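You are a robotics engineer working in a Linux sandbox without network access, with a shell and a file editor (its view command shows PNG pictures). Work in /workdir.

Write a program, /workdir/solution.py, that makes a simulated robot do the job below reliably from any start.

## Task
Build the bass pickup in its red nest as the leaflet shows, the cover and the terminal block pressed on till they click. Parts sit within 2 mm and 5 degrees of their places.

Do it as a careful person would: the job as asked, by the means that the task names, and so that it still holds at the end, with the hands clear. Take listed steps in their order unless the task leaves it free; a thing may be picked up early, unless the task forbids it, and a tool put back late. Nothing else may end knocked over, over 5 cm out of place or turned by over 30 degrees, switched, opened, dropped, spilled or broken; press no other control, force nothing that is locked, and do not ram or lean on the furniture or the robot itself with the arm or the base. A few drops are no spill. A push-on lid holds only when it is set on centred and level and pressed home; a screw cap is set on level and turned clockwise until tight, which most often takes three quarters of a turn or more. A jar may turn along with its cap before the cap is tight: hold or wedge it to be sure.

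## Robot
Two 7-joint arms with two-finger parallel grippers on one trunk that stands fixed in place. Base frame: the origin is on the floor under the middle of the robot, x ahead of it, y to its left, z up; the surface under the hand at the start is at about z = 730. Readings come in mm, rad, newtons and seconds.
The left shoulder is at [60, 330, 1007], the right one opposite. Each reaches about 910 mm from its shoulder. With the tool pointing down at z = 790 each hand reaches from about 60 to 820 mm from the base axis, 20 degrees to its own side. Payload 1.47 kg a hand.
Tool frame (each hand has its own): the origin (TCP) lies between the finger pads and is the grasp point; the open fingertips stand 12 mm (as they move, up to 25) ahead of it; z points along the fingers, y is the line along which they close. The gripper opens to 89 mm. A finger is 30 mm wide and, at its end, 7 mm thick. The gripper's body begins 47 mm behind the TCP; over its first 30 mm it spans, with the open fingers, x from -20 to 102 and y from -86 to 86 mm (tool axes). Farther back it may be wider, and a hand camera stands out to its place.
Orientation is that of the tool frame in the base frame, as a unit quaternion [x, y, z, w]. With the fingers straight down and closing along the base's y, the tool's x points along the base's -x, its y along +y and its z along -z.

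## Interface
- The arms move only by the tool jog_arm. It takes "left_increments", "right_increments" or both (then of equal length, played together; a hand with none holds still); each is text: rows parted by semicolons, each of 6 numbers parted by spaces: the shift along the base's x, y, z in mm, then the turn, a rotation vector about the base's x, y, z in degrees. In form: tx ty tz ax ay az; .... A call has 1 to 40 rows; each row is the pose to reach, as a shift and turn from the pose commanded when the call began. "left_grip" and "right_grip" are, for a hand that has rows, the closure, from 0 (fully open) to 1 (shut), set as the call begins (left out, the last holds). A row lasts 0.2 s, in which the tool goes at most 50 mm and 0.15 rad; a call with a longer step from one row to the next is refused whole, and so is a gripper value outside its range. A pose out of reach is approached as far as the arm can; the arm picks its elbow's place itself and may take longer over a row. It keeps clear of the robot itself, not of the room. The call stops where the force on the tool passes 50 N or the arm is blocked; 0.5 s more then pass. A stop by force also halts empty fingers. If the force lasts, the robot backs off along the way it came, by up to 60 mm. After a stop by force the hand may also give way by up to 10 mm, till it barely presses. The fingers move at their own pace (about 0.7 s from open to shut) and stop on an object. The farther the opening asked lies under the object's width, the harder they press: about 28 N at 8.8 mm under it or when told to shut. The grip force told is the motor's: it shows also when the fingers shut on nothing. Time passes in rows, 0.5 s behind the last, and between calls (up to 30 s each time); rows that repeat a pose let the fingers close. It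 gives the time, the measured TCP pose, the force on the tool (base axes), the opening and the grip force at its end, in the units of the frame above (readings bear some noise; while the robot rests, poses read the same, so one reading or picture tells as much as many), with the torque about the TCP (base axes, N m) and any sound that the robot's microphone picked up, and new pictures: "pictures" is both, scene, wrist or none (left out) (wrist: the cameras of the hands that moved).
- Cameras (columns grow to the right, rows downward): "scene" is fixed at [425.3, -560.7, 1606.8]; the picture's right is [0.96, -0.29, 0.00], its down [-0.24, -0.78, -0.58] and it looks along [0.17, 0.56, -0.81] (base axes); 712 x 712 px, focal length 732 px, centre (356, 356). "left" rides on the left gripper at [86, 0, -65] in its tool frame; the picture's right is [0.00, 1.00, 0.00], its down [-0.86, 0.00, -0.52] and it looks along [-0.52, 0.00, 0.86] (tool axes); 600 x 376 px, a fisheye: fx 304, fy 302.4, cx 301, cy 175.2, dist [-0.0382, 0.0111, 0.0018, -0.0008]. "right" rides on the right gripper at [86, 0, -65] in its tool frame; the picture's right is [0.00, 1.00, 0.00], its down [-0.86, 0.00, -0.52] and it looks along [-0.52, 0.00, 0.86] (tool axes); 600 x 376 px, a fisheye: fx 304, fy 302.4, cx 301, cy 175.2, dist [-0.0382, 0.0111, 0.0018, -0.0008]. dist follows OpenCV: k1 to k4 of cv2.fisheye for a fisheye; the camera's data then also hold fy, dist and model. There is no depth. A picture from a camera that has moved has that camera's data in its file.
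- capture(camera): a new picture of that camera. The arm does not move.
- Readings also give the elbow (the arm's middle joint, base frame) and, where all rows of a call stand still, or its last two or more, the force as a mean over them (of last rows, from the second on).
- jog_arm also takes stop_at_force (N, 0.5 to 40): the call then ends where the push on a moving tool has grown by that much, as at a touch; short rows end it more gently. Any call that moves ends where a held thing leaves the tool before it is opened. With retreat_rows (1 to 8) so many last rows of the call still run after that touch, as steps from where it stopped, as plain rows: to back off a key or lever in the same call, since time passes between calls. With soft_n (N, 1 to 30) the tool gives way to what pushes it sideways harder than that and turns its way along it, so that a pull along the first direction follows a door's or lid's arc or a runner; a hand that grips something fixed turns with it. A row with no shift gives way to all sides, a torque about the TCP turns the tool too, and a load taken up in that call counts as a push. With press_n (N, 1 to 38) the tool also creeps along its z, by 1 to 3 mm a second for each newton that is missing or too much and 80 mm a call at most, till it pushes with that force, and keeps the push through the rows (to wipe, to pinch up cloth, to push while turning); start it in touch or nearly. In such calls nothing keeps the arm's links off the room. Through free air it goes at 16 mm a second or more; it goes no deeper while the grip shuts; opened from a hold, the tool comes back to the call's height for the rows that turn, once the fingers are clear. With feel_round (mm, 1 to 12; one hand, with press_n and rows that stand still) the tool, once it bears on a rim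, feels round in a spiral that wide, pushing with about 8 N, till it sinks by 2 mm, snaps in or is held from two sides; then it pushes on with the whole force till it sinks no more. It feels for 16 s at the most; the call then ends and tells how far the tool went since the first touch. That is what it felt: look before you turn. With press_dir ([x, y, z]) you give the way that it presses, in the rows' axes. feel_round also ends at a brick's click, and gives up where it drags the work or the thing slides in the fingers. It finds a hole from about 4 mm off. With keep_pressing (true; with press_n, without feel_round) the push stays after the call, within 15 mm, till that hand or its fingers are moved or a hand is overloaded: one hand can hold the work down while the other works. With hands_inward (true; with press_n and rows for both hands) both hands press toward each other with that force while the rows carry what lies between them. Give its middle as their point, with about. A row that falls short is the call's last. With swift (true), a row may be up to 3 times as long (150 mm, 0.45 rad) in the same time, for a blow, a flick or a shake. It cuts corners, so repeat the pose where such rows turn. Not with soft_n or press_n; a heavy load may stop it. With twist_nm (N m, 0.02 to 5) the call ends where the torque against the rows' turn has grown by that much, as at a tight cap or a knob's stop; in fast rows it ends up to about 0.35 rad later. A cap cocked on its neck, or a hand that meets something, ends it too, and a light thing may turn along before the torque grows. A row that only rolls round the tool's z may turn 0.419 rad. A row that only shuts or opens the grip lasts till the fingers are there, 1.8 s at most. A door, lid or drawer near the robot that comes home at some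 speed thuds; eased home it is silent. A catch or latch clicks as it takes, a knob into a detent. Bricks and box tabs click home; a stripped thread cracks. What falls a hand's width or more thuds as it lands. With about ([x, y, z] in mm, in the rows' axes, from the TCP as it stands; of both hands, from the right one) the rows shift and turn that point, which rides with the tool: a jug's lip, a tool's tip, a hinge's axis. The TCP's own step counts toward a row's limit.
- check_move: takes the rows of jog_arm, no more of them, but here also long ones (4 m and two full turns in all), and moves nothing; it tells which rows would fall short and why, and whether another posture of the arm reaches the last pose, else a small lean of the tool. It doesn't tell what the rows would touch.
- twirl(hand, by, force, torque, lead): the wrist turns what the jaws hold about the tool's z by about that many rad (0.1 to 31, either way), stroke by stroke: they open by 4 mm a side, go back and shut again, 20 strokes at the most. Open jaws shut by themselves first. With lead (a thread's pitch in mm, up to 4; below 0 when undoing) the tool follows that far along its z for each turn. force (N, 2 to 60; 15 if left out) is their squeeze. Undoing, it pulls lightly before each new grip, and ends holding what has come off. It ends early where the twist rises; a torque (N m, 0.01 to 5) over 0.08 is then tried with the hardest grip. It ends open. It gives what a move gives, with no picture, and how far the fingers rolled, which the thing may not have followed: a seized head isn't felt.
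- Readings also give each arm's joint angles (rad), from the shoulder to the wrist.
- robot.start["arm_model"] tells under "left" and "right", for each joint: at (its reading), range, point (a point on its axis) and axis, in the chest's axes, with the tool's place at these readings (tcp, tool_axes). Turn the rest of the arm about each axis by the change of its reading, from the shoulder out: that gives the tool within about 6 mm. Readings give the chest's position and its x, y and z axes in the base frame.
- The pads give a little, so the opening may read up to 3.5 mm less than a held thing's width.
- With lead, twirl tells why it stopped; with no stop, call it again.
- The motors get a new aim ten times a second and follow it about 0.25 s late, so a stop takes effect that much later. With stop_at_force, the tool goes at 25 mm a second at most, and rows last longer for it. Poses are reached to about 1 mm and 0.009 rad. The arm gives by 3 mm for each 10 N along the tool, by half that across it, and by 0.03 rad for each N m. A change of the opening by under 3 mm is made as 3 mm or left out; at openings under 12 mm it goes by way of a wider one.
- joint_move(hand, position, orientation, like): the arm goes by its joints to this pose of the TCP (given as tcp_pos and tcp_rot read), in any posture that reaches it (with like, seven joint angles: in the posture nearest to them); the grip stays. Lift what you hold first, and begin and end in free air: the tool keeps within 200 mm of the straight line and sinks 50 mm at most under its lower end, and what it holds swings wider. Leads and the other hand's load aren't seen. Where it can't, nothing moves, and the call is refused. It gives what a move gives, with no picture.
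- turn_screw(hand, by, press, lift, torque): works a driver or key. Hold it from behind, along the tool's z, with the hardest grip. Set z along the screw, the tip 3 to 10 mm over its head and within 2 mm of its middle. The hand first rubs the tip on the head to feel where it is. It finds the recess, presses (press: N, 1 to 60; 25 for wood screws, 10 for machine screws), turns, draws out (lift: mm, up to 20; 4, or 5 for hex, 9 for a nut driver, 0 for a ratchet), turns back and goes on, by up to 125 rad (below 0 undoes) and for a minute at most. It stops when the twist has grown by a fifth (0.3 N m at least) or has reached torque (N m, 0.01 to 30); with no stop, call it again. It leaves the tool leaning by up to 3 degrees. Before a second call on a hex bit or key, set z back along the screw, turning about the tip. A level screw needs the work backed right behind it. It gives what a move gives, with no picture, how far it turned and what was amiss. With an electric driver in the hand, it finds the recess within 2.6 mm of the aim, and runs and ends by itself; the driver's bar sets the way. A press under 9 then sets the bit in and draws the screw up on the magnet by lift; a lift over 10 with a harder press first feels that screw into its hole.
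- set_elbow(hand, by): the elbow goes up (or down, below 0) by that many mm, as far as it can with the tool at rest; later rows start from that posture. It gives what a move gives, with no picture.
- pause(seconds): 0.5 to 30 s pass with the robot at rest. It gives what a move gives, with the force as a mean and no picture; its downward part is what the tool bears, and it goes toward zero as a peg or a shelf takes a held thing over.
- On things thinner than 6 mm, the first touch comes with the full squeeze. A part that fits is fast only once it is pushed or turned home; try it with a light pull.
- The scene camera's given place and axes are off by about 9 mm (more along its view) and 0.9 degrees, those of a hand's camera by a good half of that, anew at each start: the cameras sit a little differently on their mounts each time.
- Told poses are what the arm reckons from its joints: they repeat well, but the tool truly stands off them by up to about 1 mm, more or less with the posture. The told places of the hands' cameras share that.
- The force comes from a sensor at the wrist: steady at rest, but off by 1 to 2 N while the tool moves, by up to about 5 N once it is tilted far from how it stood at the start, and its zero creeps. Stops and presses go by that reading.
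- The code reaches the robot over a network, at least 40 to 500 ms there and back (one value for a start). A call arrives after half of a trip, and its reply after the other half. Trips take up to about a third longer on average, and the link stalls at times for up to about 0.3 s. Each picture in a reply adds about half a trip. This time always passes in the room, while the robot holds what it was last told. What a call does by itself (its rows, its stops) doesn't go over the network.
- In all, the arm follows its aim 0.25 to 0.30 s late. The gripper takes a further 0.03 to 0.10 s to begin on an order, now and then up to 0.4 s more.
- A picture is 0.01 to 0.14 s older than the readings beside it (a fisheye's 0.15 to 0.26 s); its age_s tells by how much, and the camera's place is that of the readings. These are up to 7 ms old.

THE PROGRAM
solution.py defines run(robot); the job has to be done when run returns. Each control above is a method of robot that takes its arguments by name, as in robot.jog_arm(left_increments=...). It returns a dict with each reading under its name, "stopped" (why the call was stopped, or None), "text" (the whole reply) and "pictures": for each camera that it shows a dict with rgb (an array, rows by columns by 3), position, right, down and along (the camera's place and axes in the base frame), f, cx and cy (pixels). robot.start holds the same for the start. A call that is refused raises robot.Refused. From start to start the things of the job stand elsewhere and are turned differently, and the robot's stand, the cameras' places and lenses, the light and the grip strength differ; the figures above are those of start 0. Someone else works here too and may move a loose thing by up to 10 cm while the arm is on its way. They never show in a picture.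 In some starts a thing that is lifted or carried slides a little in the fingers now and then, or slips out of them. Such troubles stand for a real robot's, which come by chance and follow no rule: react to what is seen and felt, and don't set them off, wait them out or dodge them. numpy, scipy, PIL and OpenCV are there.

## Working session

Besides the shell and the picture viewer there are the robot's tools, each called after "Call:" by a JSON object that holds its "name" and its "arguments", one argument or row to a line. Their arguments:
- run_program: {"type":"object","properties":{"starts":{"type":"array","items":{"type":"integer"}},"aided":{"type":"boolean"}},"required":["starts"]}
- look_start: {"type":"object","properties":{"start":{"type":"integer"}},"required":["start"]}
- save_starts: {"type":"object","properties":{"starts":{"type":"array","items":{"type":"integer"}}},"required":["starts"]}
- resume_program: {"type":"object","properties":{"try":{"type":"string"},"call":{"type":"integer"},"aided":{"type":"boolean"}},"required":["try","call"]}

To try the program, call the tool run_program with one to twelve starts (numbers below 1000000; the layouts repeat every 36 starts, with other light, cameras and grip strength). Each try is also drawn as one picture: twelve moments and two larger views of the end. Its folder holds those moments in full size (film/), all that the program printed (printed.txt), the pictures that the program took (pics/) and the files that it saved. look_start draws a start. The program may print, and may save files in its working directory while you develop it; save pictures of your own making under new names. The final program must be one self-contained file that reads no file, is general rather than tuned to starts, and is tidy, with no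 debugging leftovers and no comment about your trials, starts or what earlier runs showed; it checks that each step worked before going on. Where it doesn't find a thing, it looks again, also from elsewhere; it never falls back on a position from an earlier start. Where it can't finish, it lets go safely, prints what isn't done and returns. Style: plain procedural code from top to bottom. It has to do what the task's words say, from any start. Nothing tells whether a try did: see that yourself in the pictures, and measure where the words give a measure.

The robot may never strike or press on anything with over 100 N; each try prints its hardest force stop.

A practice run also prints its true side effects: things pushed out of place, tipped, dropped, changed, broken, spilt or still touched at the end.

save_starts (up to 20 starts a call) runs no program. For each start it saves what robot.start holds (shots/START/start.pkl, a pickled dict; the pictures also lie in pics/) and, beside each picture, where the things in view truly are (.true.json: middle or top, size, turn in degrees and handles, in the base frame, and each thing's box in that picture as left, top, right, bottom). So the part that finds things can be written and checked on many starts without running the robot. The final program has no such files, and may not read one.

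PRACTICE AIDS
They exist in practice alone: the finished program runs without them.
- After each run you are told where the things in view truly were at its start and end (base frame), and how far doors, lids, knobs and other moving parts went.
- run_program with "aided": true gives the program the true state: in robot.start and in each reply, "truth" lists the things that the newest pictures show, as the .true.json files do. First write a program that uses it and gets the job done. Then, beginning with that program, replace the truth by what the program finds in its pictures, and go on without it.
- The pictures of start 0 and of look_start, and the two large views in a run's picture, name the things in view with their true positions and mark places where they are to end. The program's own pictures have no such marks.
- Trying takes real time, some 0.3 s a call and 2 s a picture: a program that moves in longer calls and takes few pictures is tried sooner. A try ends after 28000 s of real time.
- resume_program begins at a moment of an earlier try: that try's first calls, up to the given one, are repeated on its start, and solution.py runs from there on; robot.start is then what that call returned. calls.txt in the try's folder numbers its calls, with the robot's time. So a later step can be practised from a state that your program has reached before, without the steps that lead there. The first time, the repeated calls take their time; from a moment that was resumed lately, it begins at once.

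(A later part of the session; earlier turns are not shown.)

Call:
{"name": "run_program", "arguments": {
  "starts": [395,377,365,369,373,376,391,392,370,371,388,378],
  "aided": true
}}

```text
start 395: the program ran to its end; ended at 1147 s after 367 calls; force stops 0; side effects: none; picture: runs/038_start395/film.png
truly, at the start (base frame, mm): pickup baseplate middle [526.0, 133.0, 758.0], turned -113.0 degrees; bar magnet middle [628.0, 65.0, 751.0], turned -90.0 degrees; maple spacer middle [618.0, 165.0, 751.0], turned -90.0 degrees; maple spacer middle [658.0, 165.0, 751.0], turned -90.0 degrees; black coil bobbin middle [718.0, 227.0, 746.0], turned 109.0 degrees; cream coil bobbin middle [864.0, 111.0, 746.0], turned 1.0 degrees; pole piece middle [666.0, -279.0, 751.0], turned 125.0 degrees; pole piece middle [724.0, -514.0, 751.0], turned -77.0 degrees; pole piece middle [650.0, -241.0, 751.0], turned 174.0 degrees; pole piece middle [497.0, -351.0, 751.0], turned 158.0 degrees; pole piece middle [605.0, -290.0, 751.0], turned -102.0 degrees; pole piece middle [602.0, -391.0, 751.0], turned -2.0 degrees; pole piece middle [749.0, -427.0, 751.0], turned -23.0 degrees; pole piece middle [645.0, -499.0, 751.0], turned -90.0 degrees; pickup cover middle [479.0, -252.0, 750.0], turned -38.0 degrees; terminal block middle [505.0, -441.0, 746.0], turned -96.0 degrees
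truly, at the end (base frame, mm): pickup baseplate middle [652.0, -127.0, 772.0], turned -90.0 degrees; maple spacer middle [632.0, -117.0, 768.0], turned -90.0 degrees; black coil bobbin middle [641.0, -116.0, 778.0], turned 90.0 degrees; cream coil bobbin middle [664.0, -117.0, 778.0], turned -90.0 degrees; pole piece middle [663.0, -145.0, 778.0], turned 127.0 degrees; pole piece middle [641.0, -107.0, 778.0], turned 87.0 degrees; pole piece middle [664.0, -107.0, 778.0], turned -103.0 degrees; pole piece middle [641.0, -126.0, 779.0], turned -48.0 degrees; pole piece middle [664.0, -88.0, 778.0], turned -83.0 degrees; pole piece middle [644.0, -172.0, 772.0], turned -31.0 degrees; pole piece middle [664.0, -126.0, 778.0], turned 151.0 degrees; pole piece middle [641.0, -88.0, 778.0], turned 72.0 degrees; pickup cover middle [479.0, -252.0, 750.0], turned -38.0 degrees; terminal block middle [505.0, -441.0, 746.0], turned -96.0 degrees
Not done: pole 8, cover, block

start 377: the program ran to its end; ended at 922 s after 374 calls; force stops 0; side effects: none; picture: runs/038_start377/film.png
truly, at the start (base frame, mm): pickup baseplate middle [493.0, -12.0, 746.0], turned -113.0 degrees; bar magnet middle [677.0, 265.0, 751.0], turned -90.0 degrees; maple spacer middle [667.0, 365.0, 751.0], turned -90.0 degrees; maple spacer middle [707.0, 365.0, 751.0], turned -90.0 degrees; black coil bobbin middle [800.0, 203.0, 746.0], turned -113.0 degrees; cream coil bobbin middle [909.0, 336.0, 746.0], turned -154.0 degrees; pole piece middle [623.0, -63.0, 751.0], turned 116.0 degrees; pole piece middle [652.0, -177.0, 751.0], turned -161.0 degrees; pole piece middle [716.0, -286.0, 751.0], turned -28.0 degrees; pole piece middle [724.0, -207.0, 751.0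], turned -52.0 degrees; pole piece middle [617.0, -18.0, 751.0], turned -4.0 degrees; pole piece middle [753.0, -259.0, 751.0], turned -96.0 degrees; pole piece middle [608.0, 59.0, 751.0], turned 129.0 degrees; pole piece middle [584.0, -257.0, 751.0], turned 66.0 degrees; pickup cover middle [579.0, 145.0, 750.0], turned -130.0 degrees; terminal block middle [788.0, 34.0, 746.0], turned -111.0 degrees
truly, at the end (base frame, mm): pickup baseplate middle [703.0, 73.0, 772.0], turned -90.0 degrees; cream coil bobbin middle [714.0, 83.0, 778.0], turned 90.0 degrees; pole piece middle [714.0, 73.0, 778.0], turned 163.0 degrees; pole piece middle [692.0, 92.0, 778.0], turned -141.0 degrees; pole piece middle [714.0, 54.0, 778.0], turned 7.0 degrees; pole piece middle [692.0, 54.0, 779.0], turned 89.0 degrees; pole piece middle [714.0, 111.0, 778.0], turned -77.0 degrees; pole piece middle [692.0, 73.0, 778.0], turned -105.0 degrees; pole piece middle [692.0, 111.0, 778.0], turned 47.0 degrees; pole piece middle [714.0, 92.0, 778.0], turned -60.0 degrees; pickup cover middle [703.0, 83.0, 777.0], turned 90.0 degrees; terminal block middle [703.0, 19.0, 775.0], turned -90.0 degrees
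The pickup is built.

start 365: the program ran to its end; ended at 1056 s after 341 calls; force stops 0; side effects: none; picture: runs/038_start365/film.png
truly, at the start (base frame, mm): pickup baseplate middle [583.0, 344.0, 750.0], turned -17.0 degrees; bar magnet middle [677.0, 215.0, 751.0], turned -90.0 degrees; maple spacer middle [667.0, 315.0, 751.0], turned -90.0 degrees; maple spacer middle [707.0, 315.0, 751.0], turned -90.0 degrees; black coil bobbin middle [745.0, 207.0, 746.0], turned 90.0 degrees; cream coil bobbin middle [815.0, 70.0, 746.0], turned -114.0 degrees; pole piece middle [644.0, -94.0, 751.0], turned 0.0 degrees; pole piece middle [502.0, -126.0, 741.0], turned 37.0 degrees; pole piece middle [634.0, 47.0, 751.0], turned -143.0 degrees; pole piece middle [580.0, -273.0, 751.0], turned 73.0 degrees; pole piece middle [601.0, -82.0, 751.0], turned 174.0 degrees; pole piece middle [545.0, -137.0, 751.0], turned 78.0 degrees; pole piece middle [738.0, -366.0, 751.0], turned 110.0 degrees; pole piece middle [602.0, -244.0, 751.0], turned 83.0 degrees; pickup cover middle [509.0, -30.0, 747.0], turned -140.0 degrees; terminal block middle [607.0, -309.0, 746.0], turned 65.0 degrees
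truly, at the end (base frame, mm): pickup baseplate middle [702.0, 23.0, 772.0], turned -90.0 degrees; maple spacer middle [682.0, 33.0, 768.0], turned -90.0 degrees; black coil bobbin middle [691.0, 34.0, 778.0], turned 90.0 degrees; cream coil bobbin middle [714.0, 33.0, 778.0], turned -90.0 degrees; pole piece middle [714.0, 24.0, 778.0], turned 61.0 degrees; pole piece middle [691.0, 43.0, 778.0], turned -75.0 degrees; pole piece middle [714.0, 5.0, 778.0], turned -167.0 degrees; pole piece middle [714.0, 43.0, 778.0], turned -48.0 degrees; pole piece middle [714.0, 62.0, 778.0], turned -153.0 degrees; pole piece middle [690.0, 24.0, 779.0], turned 152.0 degrees; pole piece middle [691.0, 62.0, 778.0], turned 87.0 degrees; pole piece middle [711.0, -20.0, 772.0], turned 79.0 degrees; pickup cover middle [509.0, -30.0, 747.0], turned -140.0 degrees; terminal block middle [607.0, -309.0, 746.0], turned 65.0 degrees
Not done: pole 8, cover, block

start 369: the program ran to its end; ended at 835 s after 360 calls; force stops 0; side effects: none; picture: runs/038_start369/film.png
truly, at the start (base frame, mm): pickup baseplate middle [504.0, 167.0, 748.0], turned 13.0 degrees; bar magnet middle [677.0, 115.0, 751.0], turned -90.0 degrees; maple spacer middle [667.0, 215.0, 751.0], turned -90.0 degrees; maple spacer middle [707.0, 215.0, 751.0], turned -90.0 degrees; black coil bobbin middle [752.0, 86.0, 746.0], turned -175.0 degrees; cream coil bobbin middle [894.0, 194.0, 746.0], turned 37.0 degrees; pole piece middle [531.0, -28.0, 751.0], turned 168.0 degrees; pole piece middle [589.0, -5.0, 751.0], turned -47.0 degrees; pole piece middle [624.0, -109.0, 751.0], turned -24.0 degrees; pole piece middle [600.0, -213.0, 751.0], turned -128.0 degrees; pole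 piece middle [668.0, -193.0, 751.0], turned -53.0 degrees; pole piece middle [708.0, -187.0, 751.0], turned 50.0 degrees; pole piece middle [547.0, -130.0, 751.0], turned -158.0 degrees; pole piece middle [507.0, -219.0, 741.0], turned 5.0 degrees; pickup cover middle [719.0, -474.0, 750.0], turned 154.0 degrees; terminal block middle [604.0, -75.0, 746.0], turned -36.0 degrees
truly, at the end (base frame, mm): pickup baseplate middle [702.0, -77.0, 772.0], turned -90.0 degrees; maple spacer middle [682.0, -67.0, 768.0], turned -90.0 degrees; black coil bobbin middle [691.0, -67.0, 778.0], turned 90.0 degrees; cream coil bobbin middle [714.0, -67.0, 778.0], turned -90.0 degrees; pole piece middle [691.0, -96.0, 779.0], turned -176.0 degrees; pole piece middle [714.0, -77.0, 778.0], turned -164.0 degrees; pole piece middle [714.0, -58.0, 778.0], turned 41.0 degrees; pole piece middle [714.0, -39.0, 778.0], turned 148.0 degrees; pole piece middle [714.0, -96.0, 778.0], turned -45.0 degrees; pole piece middle [691.0, -39.0, 778.0], turned -106.0 degrees; pole piece middle [691.0, -58.0, 778.0], turned -165.0 degrees; pole piece middle [691.0, -77.0, 778.0], turned 180.0 degrees; pickup cover middle [702.0, -67.0, 777.0], turned -90.0 degrees; terminal block middle [702.0, -131.0, 775.0], turned -90.0 degrees
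The pickup is built.

start 373: the program ran to its end; ended at 1168 s after 389 calls; force stops 0; side effects: none; picture: runs/038_start373/film.png
truly, at the start (base frame, mm): pickup baseplate middle [617.0, 194.0, 750.0], turned -89.0 degrees; bar magnet middle [678.0, 65.0, 751.0], turned -90.0 degrees; maple spacer middle [668.0, 165.0, 751.0], turned -90.0 degrees; maple spacer middle [708.0, 165.0, 751.0], turned -90.0 degrees; black coil bobbin middle [811.0, 209.0, 746.0], turned 142.0 degrees; cream coil bobbin middle [824.0, 110.0, 746.0], turned -90.0 degrees; pole piece middle [546.0, -269.0, 751.0], turned -108.0 degrees; pole piece middle [771.0, -390.0, 751.0], turned -14.0 degrees; pole piece middle [705.0, -270.0, 751.0], turned -92.0 degrees; pole piece middle [635.0, -198.0, 751.0], turned 110.0 degrees; pole piece middle [620.0, -25.0, 751.0], turned 30.0 degrees; pole piece middle [703.0, -355.0, 751.0], turned -34.0 degrees; pole piece middle [650.0, -277.0, 751.0], turned 23.0 degrees; pole piece middle [778.0, -295.0, 751.0], turned -140.0 degrees; pickup cover middle [525.0, -98.0, 749.0], turned -153.0 degrees; terminal block middle [781.0, -462.0, 746.0], turned 76.0 degrees
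truly, at the end (base frame, mm): pickup baseplate middle [703.0, -127.0, 772.0], turned -90.0 degrees; maple spacer middle [683.0, -117.0, 768.0], turned -90.0 degrees; black coil bobbin middle [691.0, -116.0, 778.0], turned 90.0 degrees; cream coil bobbin middle [714.0, -117.0, 778.0], turned -90.0 degrees; pole piece middle [664.0, -124.0, 767.0], turned -98.0 degrees; pole piece middle [691.0, -107.0, 778.0], turned -104.0 degrees; pole piece middle [714.0, -126.0, 778.0], turned -74.0 degrees; pole piece middle [714.0, -88.0, 778.0], turned -34.0 degrees; pole piece middle [714.0, -145.0, 778.0], turned 31.0 degrees; pole piece middle [691.0, -126.0, 779.0], turned 127.0 degrees; pole piece middle [714.0, -107.0, 778.0], turned 165.0 degrees; pole piece middle [691.0, -88.0, 778.0], turned -174.0 degrees; pickup cover middle [525.0, -98.0, 749.0], turned -153.0 degrees; terminal block middle [781.0, -462.0, 746.0], turned 76.0 degrees
Not done: pole 8, cover, block

start 376: the program ran to its end; ended at 906 s after 319 calls; force stops 0; side effects: none; picture: runs/038_start376/film.png
truly, at the start (base frame, mm): pickup baseplate middle [514.0, -89.0, 748.0], turned 46.0 degrees; bar magnet middle [677.0, 65.0, 751.0], turned -90.0 degrees; maple spacer middle [667.0, 165.0, 751.0], turned -90.0 degrees; maple spacer middle [707.0, 165.0, 751.0], turned -90.0 degrees; black coil bobbin middle [576.0, 75.0, 746.0], turned -146.0 degrees; cream coil bobbin middle [823.0, 110.0, 746.0], turned -90.0 degrees; pole piece middle [603.0, -170.0, 751.0], turned 32.0 degrees; pole piece middle [503.0, -350.0, 741.0], turned 24.0 degrees; pole piece middle [684.0, -467.0, 751.0], turned -26.0 degrees; pole piece middle [537.0, -357.0, 751.0], turned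 44.0 degrees; pole piece middle [638.0, -341.0, 751.0], turned 174.0 degrees; pole piece middle [770.0, -241.0, 751.0], turned -157.0 degrees; pole piece middle [715.0, -428.0, 751.0], turned 41.0 degrees; pole piece middle [623.0, -124.0, 751.0], turned -2.0 degrees; pickup cover middle [505.0, -234.0, 747.0], turned 41.0 degrees; terminal block middle [596.0, -353.0, 746.0], turned 46.0 degrees
truly, at the end (base frame, mm): pickup baseplate middle [703.0, -127.0, 772.0], turned -90.0 degrees; maple spacer middle [683.0, -117.0, 768.0], turned -90.0 degrees; black coil bobbin middle [692.0, -117.0, 778.0], turned -90.0 degrees; cream coil bobbin middle [714.0, -117.0, 778.0], turned -90.0 degrees; pole piece middle [715.0, -107.0, 778.0], turned 94.0 degrees; pole piece middle [692.0, -107.0, 778.0], turned -178.0 degrees; pole piece middle [715.0, -145.0, 778.0], turned -22.0 degrees; pole piece middle [692.0, -127.0, 779.0], turned 88.0 degrees; pole piece middle [714.0, -126.0, 778.0], turned 163.0 degrees; pole piece middle [743.0, -146.0, 766.0], turned 87.0 degrees; pole piece middle [692.0, -89.0, 778.0], turned 44.0 degrees; pole piece middle [714.0, -88.0, 778.0], turned -76.0 degrees; pickup cover middle [505.0, -234.0, 747.0], turned 41.0 degrees; terminal block middle [596.0, -353.0, 746.0], turned 46.0 degrees
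Not done: pole 8, cover, block

start 391: the program ran to its end; ended at 1090 s after 385 calls; force stops 0; side effects: none; picture: runs/038_start391/film.png
truly, at the start (base frame, mm): pickup baseplate middle [460.0, 103.0, 748.0], turned -117.0 degrees; bar magnet middle [627.0, 115.0, 751.0], turned -90.0 degrees; maple spacer middle [617.0, 215.0, 751.0], turned -90.0 degrees; maple spacer middle [657.0, 215.0, 751.0], turned -90.0 degrees; black coil bobbin middle [731.0, 283.0, 746.0], turned -28.0 degrees; cream coil bobbin middle [862.0, 205.0, 746.0], turned -150.0 degrees; pole piece middle [571.0, -53.0, 751.0], turned 131.0 degrees; pole piece middle [755.0, 25.0, 751.0], turned 161.0 degrees; pole piece middle [467.0, -48.0, 741.0], turned -157.0 degrees; pole piece middle [599.0, -325.0, 751.0], turned -170.0 degrees; pole piece middle [566.0, -286.0, 751.0], turned 28.0 degrees; pole piece middle [579.0, -77.0, 751.0], turned -15.0 degrees; pole piece middle [558.0, -388.0, 751.0], turned -125.0 degrees; pole piece middle [723.0, -438.0, 751.0], turned 78.0 degrees; pickup cover middle [452.0, -134.0, 746.0], turned 134.0 degrees; terminal block middle [764.0, -53.0, 746.0], turned 10.0 degrees
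truly, at the end (base frame, mm): pickup baseplate middle [652.0, -77.0, 772.0], turned -90.0 degrees; pole piece middle [641.0, -96.0, 779.0], turned -113.0 degrees; pole piece middle [641.0, -39.0, 778.0], turned -174.0 degrees; pole piece middle [641.0, -77.0, 778.0], turned -103.0 degrees; pole piece middle [664.0, -96.0, 778.0], turned -167.0 degrees; pole piece middle [664.0, -39.0, 778.0], turned -33.0 degrees; pole piece middle [664.0, -58.0, 778.0], turned -45.0 degrees; pole piece middle [664.0, -77.0, 778.0], turned -106.0 degrees; pole piece middle [641.0, -58.0, 778.0], turned 62.0 degrees; pickup cover middle [652.0, -67.0, 777.0], turned 91.0 degrees; terminal block middle [652.0, -131.0, 775.0], turned 90.0 degrees
The pickup is built.

start 392: the program ran to its end; ended at 1022 s after 443 calls; force stops 0; side effects: none; picture: runs/038_start392/film.png
truly, at the start (base frame, mm): pickup baseplate middle [498.0, 276.0, 754.0], turned -172.0 degrees; bar magnet middle [627.0, 265.0, 751.0], turned -90.0 degrees; maple spacer middle [617.0, 365.0, 751.0], turned -90.0 degrees; maple spacer middle [657.0, 365.0, 751.0], turned -90.0 degrees; black coil bobbin middle [617.0, 447.0, 746.0], turned -15.0 degrees; cream coil bobbin middle [869.0, 316.0, 746.0], turned 179.0 degrees; pole piece middle [762.0, 58.0, 751.0], turned 73.0 degrees; pole piece middle [489.0, -122.0, 751.0], turned 65.0 degrees; pole piece middle [736.0, 62.0, 751.0], turned -72.0 degrees; pole piece middle [723.0, -227.0, 751.0], turned 177.0 degrees; pole piece middle [463.0, -175.0, 741.0], turned -104.0 degrees; pole piece middle [465.0, 110.0, 735.0], turned -86.0 degrees; pole piece middle [607.0, -184.0, 751.0], turned -123.0 degrees; pole piece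 middle [612.0, -213.0, 751.0], turned 90.0 degrees; pickup cover middle [522.0, 53.0, 750.0], turned 90.0 degrees; terminal block middle [590.0, -301.0, 746.0], turned 173.0 degrees
truly, at the end (base frame, mm): pickup baseplate middle [653.0, 73.0, 772.0], turned -90.0 degrees; black coil bobbin middle [642.0, 83.0, 778.0], turned -90.0 degrees; cream coil bobbin middle [665.0, 83.0, 778.0], turned 90.0 degrees; pole piece middle [642.0, 112.0, 778.0], turned 99.0 degrees; pole piece middle [642.0, 93.0, 778.0], turned -28.0 degrees; pole piece middle [665.0, 112.0, 778.0], turned 136.0 degrees; pole piece middle [665.0, 93.0, 778.0], turned -84.0 degrees; pole piece middle [642.0, 55.0, 779.0], turned -46.0 degrees; pole piece middle [642.0, 74.0, 779.0], turned -151.0 degrees; pole piece middle [665.0, 55.0, 778.0], turned -16.0 degrees; pole piece middle [665.0, 74.0, 778.0], turned -44.0 degrees; pickup cover middle [653.0, 83.0, 777.0], turned 90.0 degrees; terminal block middle [653.0, 19.0, 775.0], turned -90.0 degrees
The pickup is built.

start 370: the program ran to its end; ended at 1047 s after 434 calls; force stops 0; side effects: none; picture: runs/038_start370/film.png
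truly, at the start (base frame, mm): pickup baseplate middle [510.0, 1.0, 750.0], turned -97.0 degrees; bar magnet middle [627.0, 165.0, 751.0], turned -90.0 degrees; maple spacer middle [617.0, 265.0, 751.0], turned -90.0 degrees; maple spacer middle [657.0, 265.0, 751.0], turned -90.0 degrees; black coil bobbin middle [764.0, 98.0, 746.0], turned -97.0 degrees; cream coil bobbin middle [779.0, 258.0, 746.0], turned -120.0 degrees; pole piece middle [719.0, -171.0, 751.0], turned -121.0 degrees; pole piece middle [666.0, -410.0, 751.0], turned -109.0 degrees; pole piece middle [726.0, 20.0, 751.0], turned -145.0 degrees; pole piece middle [743.0, -283.0, 751.0], turned 142.0 degrees; pole piece middle [583.0, 114.0, 751.0], turned -102.0 degrees; pole piece middle [660.0, -383.0, 751.0], turned 31.0 degrees; pole piece middle [623.0, -361.0, 751.0], turned -70.0 degrees; pole piece middle [562.0, -377.0, 751.0], turned 88.0 degrees; pickup cover middle [494.0, -217.0, 750.0], turned 16.0 degrees; terminal block middle [665.0, -190.0, 746.0], turned -178.0 degrees
truly, at the end (base frame, mm): pickup baseplate middle [653.0, -26.0, 772.0], turned -89.0 degrees; maple spacer middle [632.0, -17.0, 768.0], turned -89.0 degrees; black coil bobbin middle [641.0, -16.0, 778.0], turned -90.0 degrees; cream coil bobbin middle [664.0, -16.0, 778.0], turned 91.0 degrees; pole piece middle [664.0, -25.0, 778.0], turned 44.0 degrees; pole piece middle [641.0, -26.0, 778.0], turned 59.0 degrees; pole piece middle [664.0, 12.0, 778.0], turned 127.0 degrees; pole piece middle [641.0, -45.0, 779.0], turned 135.0 degrees; pole piece middle [641.0, 12.0, 778.0], turned 167.0 degrees; pole piece middle [641.0, -7.0, 778.0], turned 106.0 degrees; pole piece middle [664.0, -6.0, 778.0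], turned -132.0 degrees; pole piece middle [664.0, -44.0, 778.0], turned 88.0 degrees; pickup cover middle [652.0, -16.0, 777.0], turned 91.0 degrees; terminal block middle [653.0, -80.0, 775.0], turned -89.0 degrees
The pickup is built.

start 371: the program ran to its end; ended at 876 s after 342 calls; force stops 0; side effects: none; picture: runs/038_start371/film.png
truly, at the start (base frame, mm): pickup baseplate middle [559.0, 284.0, 755.0], turned -78.0 degrees; bar magnet middle [627.0, 165.0, 751.0], turned -90.0 degrees; maple spacer middle [617.0, 265.0, 751.0], turned -90.0 degrees; maple spacer middle [657.0, 265.0, 751.0], turned -90.0 degrees; black coil bobbin middle [445.0, 82.0, 742.0], turned 172.0 degrees; cream coil bobbin middle [812.0, 275.0, 746.0], turned -64.0 degrees; pole piece middle [442.0, -147.0, 741.0], turned -176.0 degrees; pole piece middle [759.0, -373.0, 751.0], turned -57.0 degrees; pole piece middle [464.0, -141.0, 741.0], turned -175.0 degrees; pole piece middle [588.0, -110.0, 751.0], turned -134.0 degrees; pole piece middle [563.0, -12.0, 751.0], turned -47.0 degrees; pole piece middle [690.0, -427.0, 751.0], turned -46.0 degrees; pole piece middle [741.0, -150.0, 751.0], turned 68.0 degrees; pole piece middle [608.0, -263.0, 751.0], turned -149.0 degrees; pickup cover middle [507.0, -297.0, 750.0], turned -166.0 degrees; terminal block middle [610.0, -395.0, 746.0], turned 79.0 degrees
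truly, at the end (base frame, mm): pickup baseplate middle [653.0, -27.0, 772.0], turned -90.0 degrees; black coil bobbin middle [641.0, -17.0, 778.0], turned 90.0 degrees; cream coil bobbin middle [664.0, -17.0, 778.0], turned -90.0 degrees; pole piece middle [664.0, -7.0, 778.0], turned -27.0 degrees; pole piece middle [664.0, -26.0, 778.0], turned 45.0 degrees; pole piece middle [641.0, -7.0, 778.0], turned 120.0 degrees; pole piece middle [664.0, 12.0, 778.0], turned 90.0 degrees; pole piece middle [664.0, -45.0, 778.0], turned 32.0 degrees; pickup cover middle [653.0, -17.0, 777.0], turned -90.0 degrees; terminal block middle [653.0, -81.0, 775.0], turned -89.0 degrees
The pickup is built.

start 388: the program ran to its end; ended at 974 s after 399 calls; force stops 0; side effects: none; picture: runs/038_start388/film.png
truly, at the start (base frame, mm): pickup baseplate middle [492.0, 119.0, 750.0], turned -71.0 degrees; bar magnet middle [627.0, 165.0, 751.0], turned -90.0 degrees; maple spacer middle [617.0, 265.0, 751.0], turned -90.0 degrees; maple spacer middle [657.0, 265.0, 751.0], turned -90.0 degrees; black coil bobbin middle [735.0, 118.0, 746.0], turned 11.0 degrees; cream coil bobbin middle [861.0, 261.0, 746.0], turned 117.0 degrees; pole piece middle [535.0, -336.0, 751.0], turned -174.0 degrees; pole piece middle [505.0, -137.0, 751.0], turned -40.0 degrees; pole piece middle [605.0, -190.0, 751.0], turned 52.0 degrees; pole piece middle [714.0, -367.0, 751.0], turned 177.0 degrees; pole piece middle [514.0, -52.0, 751.0], turned 31.0 degrees; pole piece middle [726.0, -319.0, 751.0], turned 141.0 degrees; pole piece middle [577.0, -185.0, 751.0], turned 176.0 degrees; pole piece middle [462.0, -186.0, 735.0], turned -89.0 degrees; pickup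 cover middle [455.0, -276.0, 746.0], turned -112.0 degrees; terminal block middle [684.0, -422.0, 746.0], turned 134.0 degrees
truly, at the end (base frame, mm): pickup baseplate middle [653.0, -26.0, 772.0], turned -90.0 degrees; maple spacer middle [633.0, -16.0, 768.0], turned -90.0 degrees; black coil bobbin middle [642.0, -16.0, 778.0], turned 90.0 degrees; cream coil bobbin middle [665.0, -16.0, 778.0], turned 90.0 degrees; pole piece middle [665.0, -26.0, 778.0], turned -135.0 degrees; pole piece middle [642.0, -26.0, 778.0], turned -128.0 degrees; pole piece middle [665.0, -7.0, 778.0], turned 47.0 degrees; pole piece middle [642.0, 12.0, 778.0], turned 82.0 degrees; pole piece middle [665.0, -45.0, 778.0], turned 31.0 degrees; pole piece middle [642.0, -7.0, 778.0], turned -165.0 degrees; pole piece middle [665.0, 12.0, 778.0], turned -65.0 degrees; pole piece middle [642.0, -44.0, 778.0], turned 165.0 degrees
The pickup is built.

start 378: the program ran to its end; ended at 927 s after 387 calls; force stops 0; side effects: none; picture: runs/038_start378/film.png
truly, at the start (base frame, mm): pickup baseplate middle [508.0, -61.0, 748.0], turned 62.0 degrees; bar magnet middle [677.0, 215.0, 751.0], turned -90.0 degrees; maple spacer middle [667.0, 315.0, 751.0], turned -90.0 degrees; maple spacer middle [707.0, 315.0, 751.0], turned -90.0 degrees; black coil bobbin middle [806.0, 106.0, 746.0], turned 77.0 degrees; cream coil bobbin middle [839.0, 346.0, 746.0], turned 118.0 degrees; pole piece middle [611.0, 3.0, 751.0], turned -78.0 degrees; pole piece middle [696.0, -91.0, 751.0], turned 126.0 degrees; pole piece middle [749.0, -340.0, 751.0], turned 178.0 degrees; pole piece middle [604.0, -112.0, 751.0], turned -179.0 degrees; pole piece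 middle [703.0, -327.0, 751.0], turned -79.0 degrees; pole piece middle [769.0, -139.0, 751.0], turned -73.0 degrees; pole piece middle [516.0, -242.0, 735.0], turned -87.0 degrees; pole piece middle [723.0, -221.0, 751.0], turned -77.0 degrees; pickup cover middle [619.0, -235.0, 750.0], turned 94.0 degrees; terminal block middle [746.0, -103.0, 746.0], turned 34.0 degrees
truly, at the end (base frame, mm): pickup baseplate middle [703.0, 23.0, 772.0], turned -90.0 degrees; black coil bobbin middle [692.0, 33.0, 778.0], turned 90.0 degrees; cream coil bobbin middle [714.0, 34.0, 778.0], turned 90.0 degrees; pole piece middle [715.0, 24.0, 778.0], turned 60.0 degrees; pole piece middle [714.0, 62.0, 778.0], turned 99.0 degrees; pole piece middle [692.0, 62.0, 778.0], turned 179.0 degrees; pole piece middle [715.0, 43.0, 778.0], turned -180.0 degrees; pole piece middle [715.0, 5.0, 778.0], turned 158.0 degrees; pole piece middle [692.0, 43.0, 778.0], turned -45.0 degrees; pole piece middle [692.0, 5.0, 779.0], turned -103.0 degrees; pole piece middle [692.0, 24.0, 778.0], turned 90.0 degrees; pickup cover middle [703.0, 33.0, 777.0], turned 91.0 degrees; terminal block middle [703.0, -31.0, 775.0], turned 90.0 degrees
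The pickup is built.
```

```bash
cd /workdir && cat mk.sh && cat brief.sh && wc -l src/*.py && ./brief.sh 038 395 "DROP" | cut -c1-220 | head -120
```

```text
#!/bin/bash
# mk.sh [extra files]: build solution.py
cd /workdir; cat src/*.py "$@" > solution.py; python3 -m pyflakes solution.py 2>/dev/null | head; python3 -c "compile(open('solution.py').read(),'s','exec')"; wc -l solution.py
#!/bin/bash
# brief.sh run start [from-pattern]
awk -v p="${3:-.}" '$0~p{f=1} f' /workdir/runs/$1_start$2/log.txt | grep -v "^ *[0-9.]* c[0-9]* *\(! *F \|lower\|sight_seat\|set_opening\|feel_top -\?[01]\.\)" | sed 's/^ *[0-9.]* //; s/  */ /g' | cut -c1-${W:-140}
   195 src/a_geometry.py
   132 src/b_parts.py
   284 src/c_motion.py
   714 src/d_vision.py
   306 src/e_planning.py
   471 src/f_work.py
  2102 total
c165 DROP at [ 666.24 -130.22 831.99]
c167 insert pole 3 lost
c169 sight_fitted pole 3 #169 [-0.02 0.01 -3.01 0. 0. 0. ] 0.06
c170 sight_fitted pole 3 #170 [ 0.04 -0.01 -3.54 0. 0. 0. ] 0.08
c174 judge pole [ 664.14 -294.22 739.34 -65.38 71.69 65.38] 0.00
c177 judge pole [ 657.84 -187.81 802.32 0. 0. 0. ] 0.00
c179 judge pole [ 644.26 -180.74 773.02 0. 0. 0. ] 0.00
c181 judge pole [ 673.29 -216.54 797.76 0. 0. 0. ] 0.00
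c181 search_near pole False 
c181 check pole 3 NOT SEATED
c182 examine pole #182 [ 749.18 -427.01 750.61] d[ 1.18 -1.51 0. ] lean 0
c187 take pole right tilt -0 cost 2.2 drop 3.7 open 19 seat True w 9.5 
c188 sight_held pole #188 [ 0.39 0.09 0.02 -0.01 0.09 0. ] 0.63
c188 sight_held pole #188 [ 0.39 0.09 0.02 -0.01 0.09 0. ] 0.63
c189 sight_held pole #189 [ 0.38 0.14 0.03 -0. 0.1 -0. ] 0.67
c192 ! it sank and bears again, or is held from two sides {'l went since the first touch': [-1.3, -2.0, 0.3]} F [0.6 0.4 1.5] w 9.2
c192 feel_in pole 3 True [-0.71 -1.98 2.77] drop 3.7
c195 sight_fitted pole 3 #195 [ 0.11 -0.17 18.95 0. 0. 0. ] 0.10
c196 sight_fitted pole 3 #196 [ 0.02 -0.22 -0.07 0. 0. 0. ] 0.72
c196 install pole 3 True ==========
c197 examine pole #197 [ 665.93 -279.18 750.61] d[ 0.43 -0.68 0. ] lean 0
c202 take pole right tilt -0 cost 2.1 drop 3.7 open 19 seat True w 9.5 
c203 sight_held pole #203 [ 0.24 0.09 0.07 -0. 0.14 -0. ] 0.62
c203 sight_held pole #203 [ 0.24 0.09 0.07 -0. 0.14 -0. ] 0.62
c204 sight_held pole #204 [ 0.18 -0.16 0.01 0. 0.09 0. ] 0.64
c206 feel_in pole 4 True [-0.05 0.17 3.33] drop 3.7
c209 sight_fitted pole 4 #209 [ 0.01 0.02 -1.12 0. 0. 0. ] 0.45
c209 install pole 4 True ==========
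c210 examine pole #210 [ 645.07 -498.74 750.61] d[ 0.57 -2.74 0. ] lean 0
c215 take pole right tilt -0 cost 1.9 drop 3.7 open 19 seat True w 9.5 
c216 sight_held pole #216 [ 0.3 0.13 0.02 -0.01 0.11 -0. ] 0.65
c216 sight_held pole #216 [ 0.3 0.13 0.02 -0.01 0.11 -0. ] 0.65
c217 sight_held pole #217 [ 0.33 0.13 0. -0.01 0.1 0. ] 0.65
c220 ! it sank and bears again, or is held from two sides {'l went since the first touch': [-0.7, 0.9, -12.4]} F [ 0.1 -0.1 1.2] w 9.5
c220 feel_in pole 5 True [-0.25 1.22 4.53] drop 3.7
c223 sight_fitted pole 5 #223 [ 0.1 -0.14 17.75 0. 0. 0. ] 0.86
c224 sight_fitted pole 5 #224 [ 0.06 -0.22 -0.52 0. 0. 0. ] 0.65
c224 install pole 5 True ==========
c225 examine pole #225 [ 724.3 -513.35 750.61] d[ 1.8 -2.35 0. ] lean 0
c230 take pole right tilt -0 cost 2.1 drop 3.7 open 19 seat True w 9.2 
c231 sight_held pole #231 [-0.3 0.03 -0.02 0. 0.09 -0. ] 0.62
c231 sight_held pole #231 [-0.3 0.03 -0.02 0. 0.09 -0. ] 0.62
c232 sight_held pole #232 [-0.17 0.11 -0.04 0. 0.07 -0. ] 0.52
c235 ! it sank and bears again, or is held from two sides {'l went since the first touch': [-1.5, 1.2, -13.0]} F [ 0.8 -0.1 1. ] w 9.2
c235 feel_in pole 6 True [-0.79 1.29 3.54] drop 3.7
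c238 sight_fitted pole 6 #238 [ 0.1 -0.36 18.45 0. 0. 0. ] 0.67
c239 sight_fitted pole 6 #239 [-0.04 0.24 -0.89 0. 0. 0. ] 0.57
c239 install pole 6 True ==========
c240 examine pole #240 [ 496.85 -351.45 750.61] d[-0.65 -2.45 0. ] lean 0
c245 take pole right tilt -0 cost 2.1 drop 3.7 open 19 seat True w 9.5 
c247 DROP at [ 641.54 -129.42 831.39]
c249 insert pole 7 lost
c251 sight_fitted pole 7 #251 [-0.03 0.06 -3.87 0. 0. 0. ] 0.32
c252 sight_fitted pole 7 #252 [-0.11 0.09 15.3 0. 0. 0. ] 0.29
c252 check pole 7 NOT SEATED
c252 plan pole 7 NONE at [ 641.54 -126.22 773.74 -0. -0. -90.1 ]
c253 examine pole #253 NONE
c258 judge pole [ 644.67 -171.97 772.31 -38.35 83.95 38.35] 0.00
c260 judge pole [ 629.31 -107.41 766.77 -61.33 74.02 61.33] 0.00
c262 judge pole [ 628.48 -134.62 770.31 -64.76 72.06 64.76] 0.00
c264 judge pole [ 646.03 -150.22 800.52 0. 0. 0. ] 0.00
c264 search_near pole False 
c269 judge pole [ 643.32 -171.92 773.79 -33.52 85.4 33.52] 0.00
c271 judge pole [ 646.42 -189.08 799.91 0. 0. 0. ] 0.00
c273 judge pole [ 630.42 -131. 776.31 -68.32 69.89 68.32] 0.00
c275 judge pole [ 625.51 -220.25 744.11 -0.14 90. 0.14] 0.04
c275 search_near pole False 
c287 map_parts baseplate: block:[ 505 -441 744]L cream: cover:[ 481 -252 749] magnet: spacer: black: pole:
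c292 judge pole [ 633.41 -122.56 789.7 -62.16 73.55 62.16] 0.94
c292 search_near pole True [ 633.41 -122.56 789.7 -62.16 73.55 62.16]
c294 examine pole #294 [ 631.31 -122.18 789.7 ] d[-2.1 0.39 0. ] lean 90
c299 take pole left tilt 48 cost 21.5 drop 1.3 open 19 seat False w 9.5 
c300 sight_held pole #300 [-0.86 0. -0.75 0. -0.04 -0. ] 0.51
c305 set_down pole True
c307 examine pole #307 [532.84 0.61 751.14] d[2.51 0.11 0. ] lean 0
c312 take pole right tilt -0 cost 2.1 drop 3.7 open 19 seat True w 9.5 
c313 sight_held pole #313 [-2.06 0.14 0.11 -0.01 -0.11 0. ] 0.57
c313 sight_held pole #313 [-2.06 0.14 0.11 -0.01 -0.11 0. ] 0.57
c314 sight_held pole #314 [-1.88 -0.12 0.07 -0. -0.07 0. ] 0.55
c317 ! it sank and bears again, or is held from two sides {'l went since the first touch': [-2.1, 0.3, -13.5]} F [ 0.5 -0.5 0.9] w 9.5
c317 feel_in pole 7 True [-1.79 0.73 3.24] drop 3.7
c320 sight_fitted pole 7 #320 [ 0.01 -0.06 -0.17 0. 0. 0. ] 0.60
c320 install pole 7 True ==========
c323 search_near pole True [ 646.85 -125.82 799.61 0. 0. 0. ]
c324 examine pole #324 NONE
c327 search_near pole True [ 646.35 -124.82 799.61 0. 0. 0. ]
c333 take pole right tilt -0 cost 2.1 drop 3.7 open 19 seat True w 18.7 FAILED
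c336 search_near pole True [ 645.85 -124.82 799.61 0. 0. 0. ]
c337 examine pole #337 [ 646.7 -125.21 799.61] d[ 0.86 -0.39 0. ] lean 0
c343 take pole right tilt -0 cost 2.2 drop 3.7 open 19 seat True w 18.7 FAILED
c348 judge pole [ 645.12 -171.87 771.23 -33.39 85.43 33.39] 0.00
c350 judge pole [ 655.69 -180.65 796.67 0. 0. 0. ] 0.00
c350 search_near pole False 
c353 search_near pole True [ 646.85 -125.32 799.61 0. 0. 0. ]
c354 examine pole #354 NONE
c359 judge pole [ 644.75 -171.76 771.75 -31.8 85.86 31.8 ] 0.00
c361 judge pole [ 662.09 -170.04 793.57 0. 0. 0. ] 0.00
c363 judge pole [ 646.85 -150.34 799.69 0. 0. 0. ] 0.00
c365 judge pole [ 624.37 -221.31 746.4 -0.02 90. 0.02] 0.38
c365 search_near pole False 
c365 install pole 8 False ==========
c366 cpu 124 elbow (554.1, 3) nest [ 652.85 -127.32 761.61]
```

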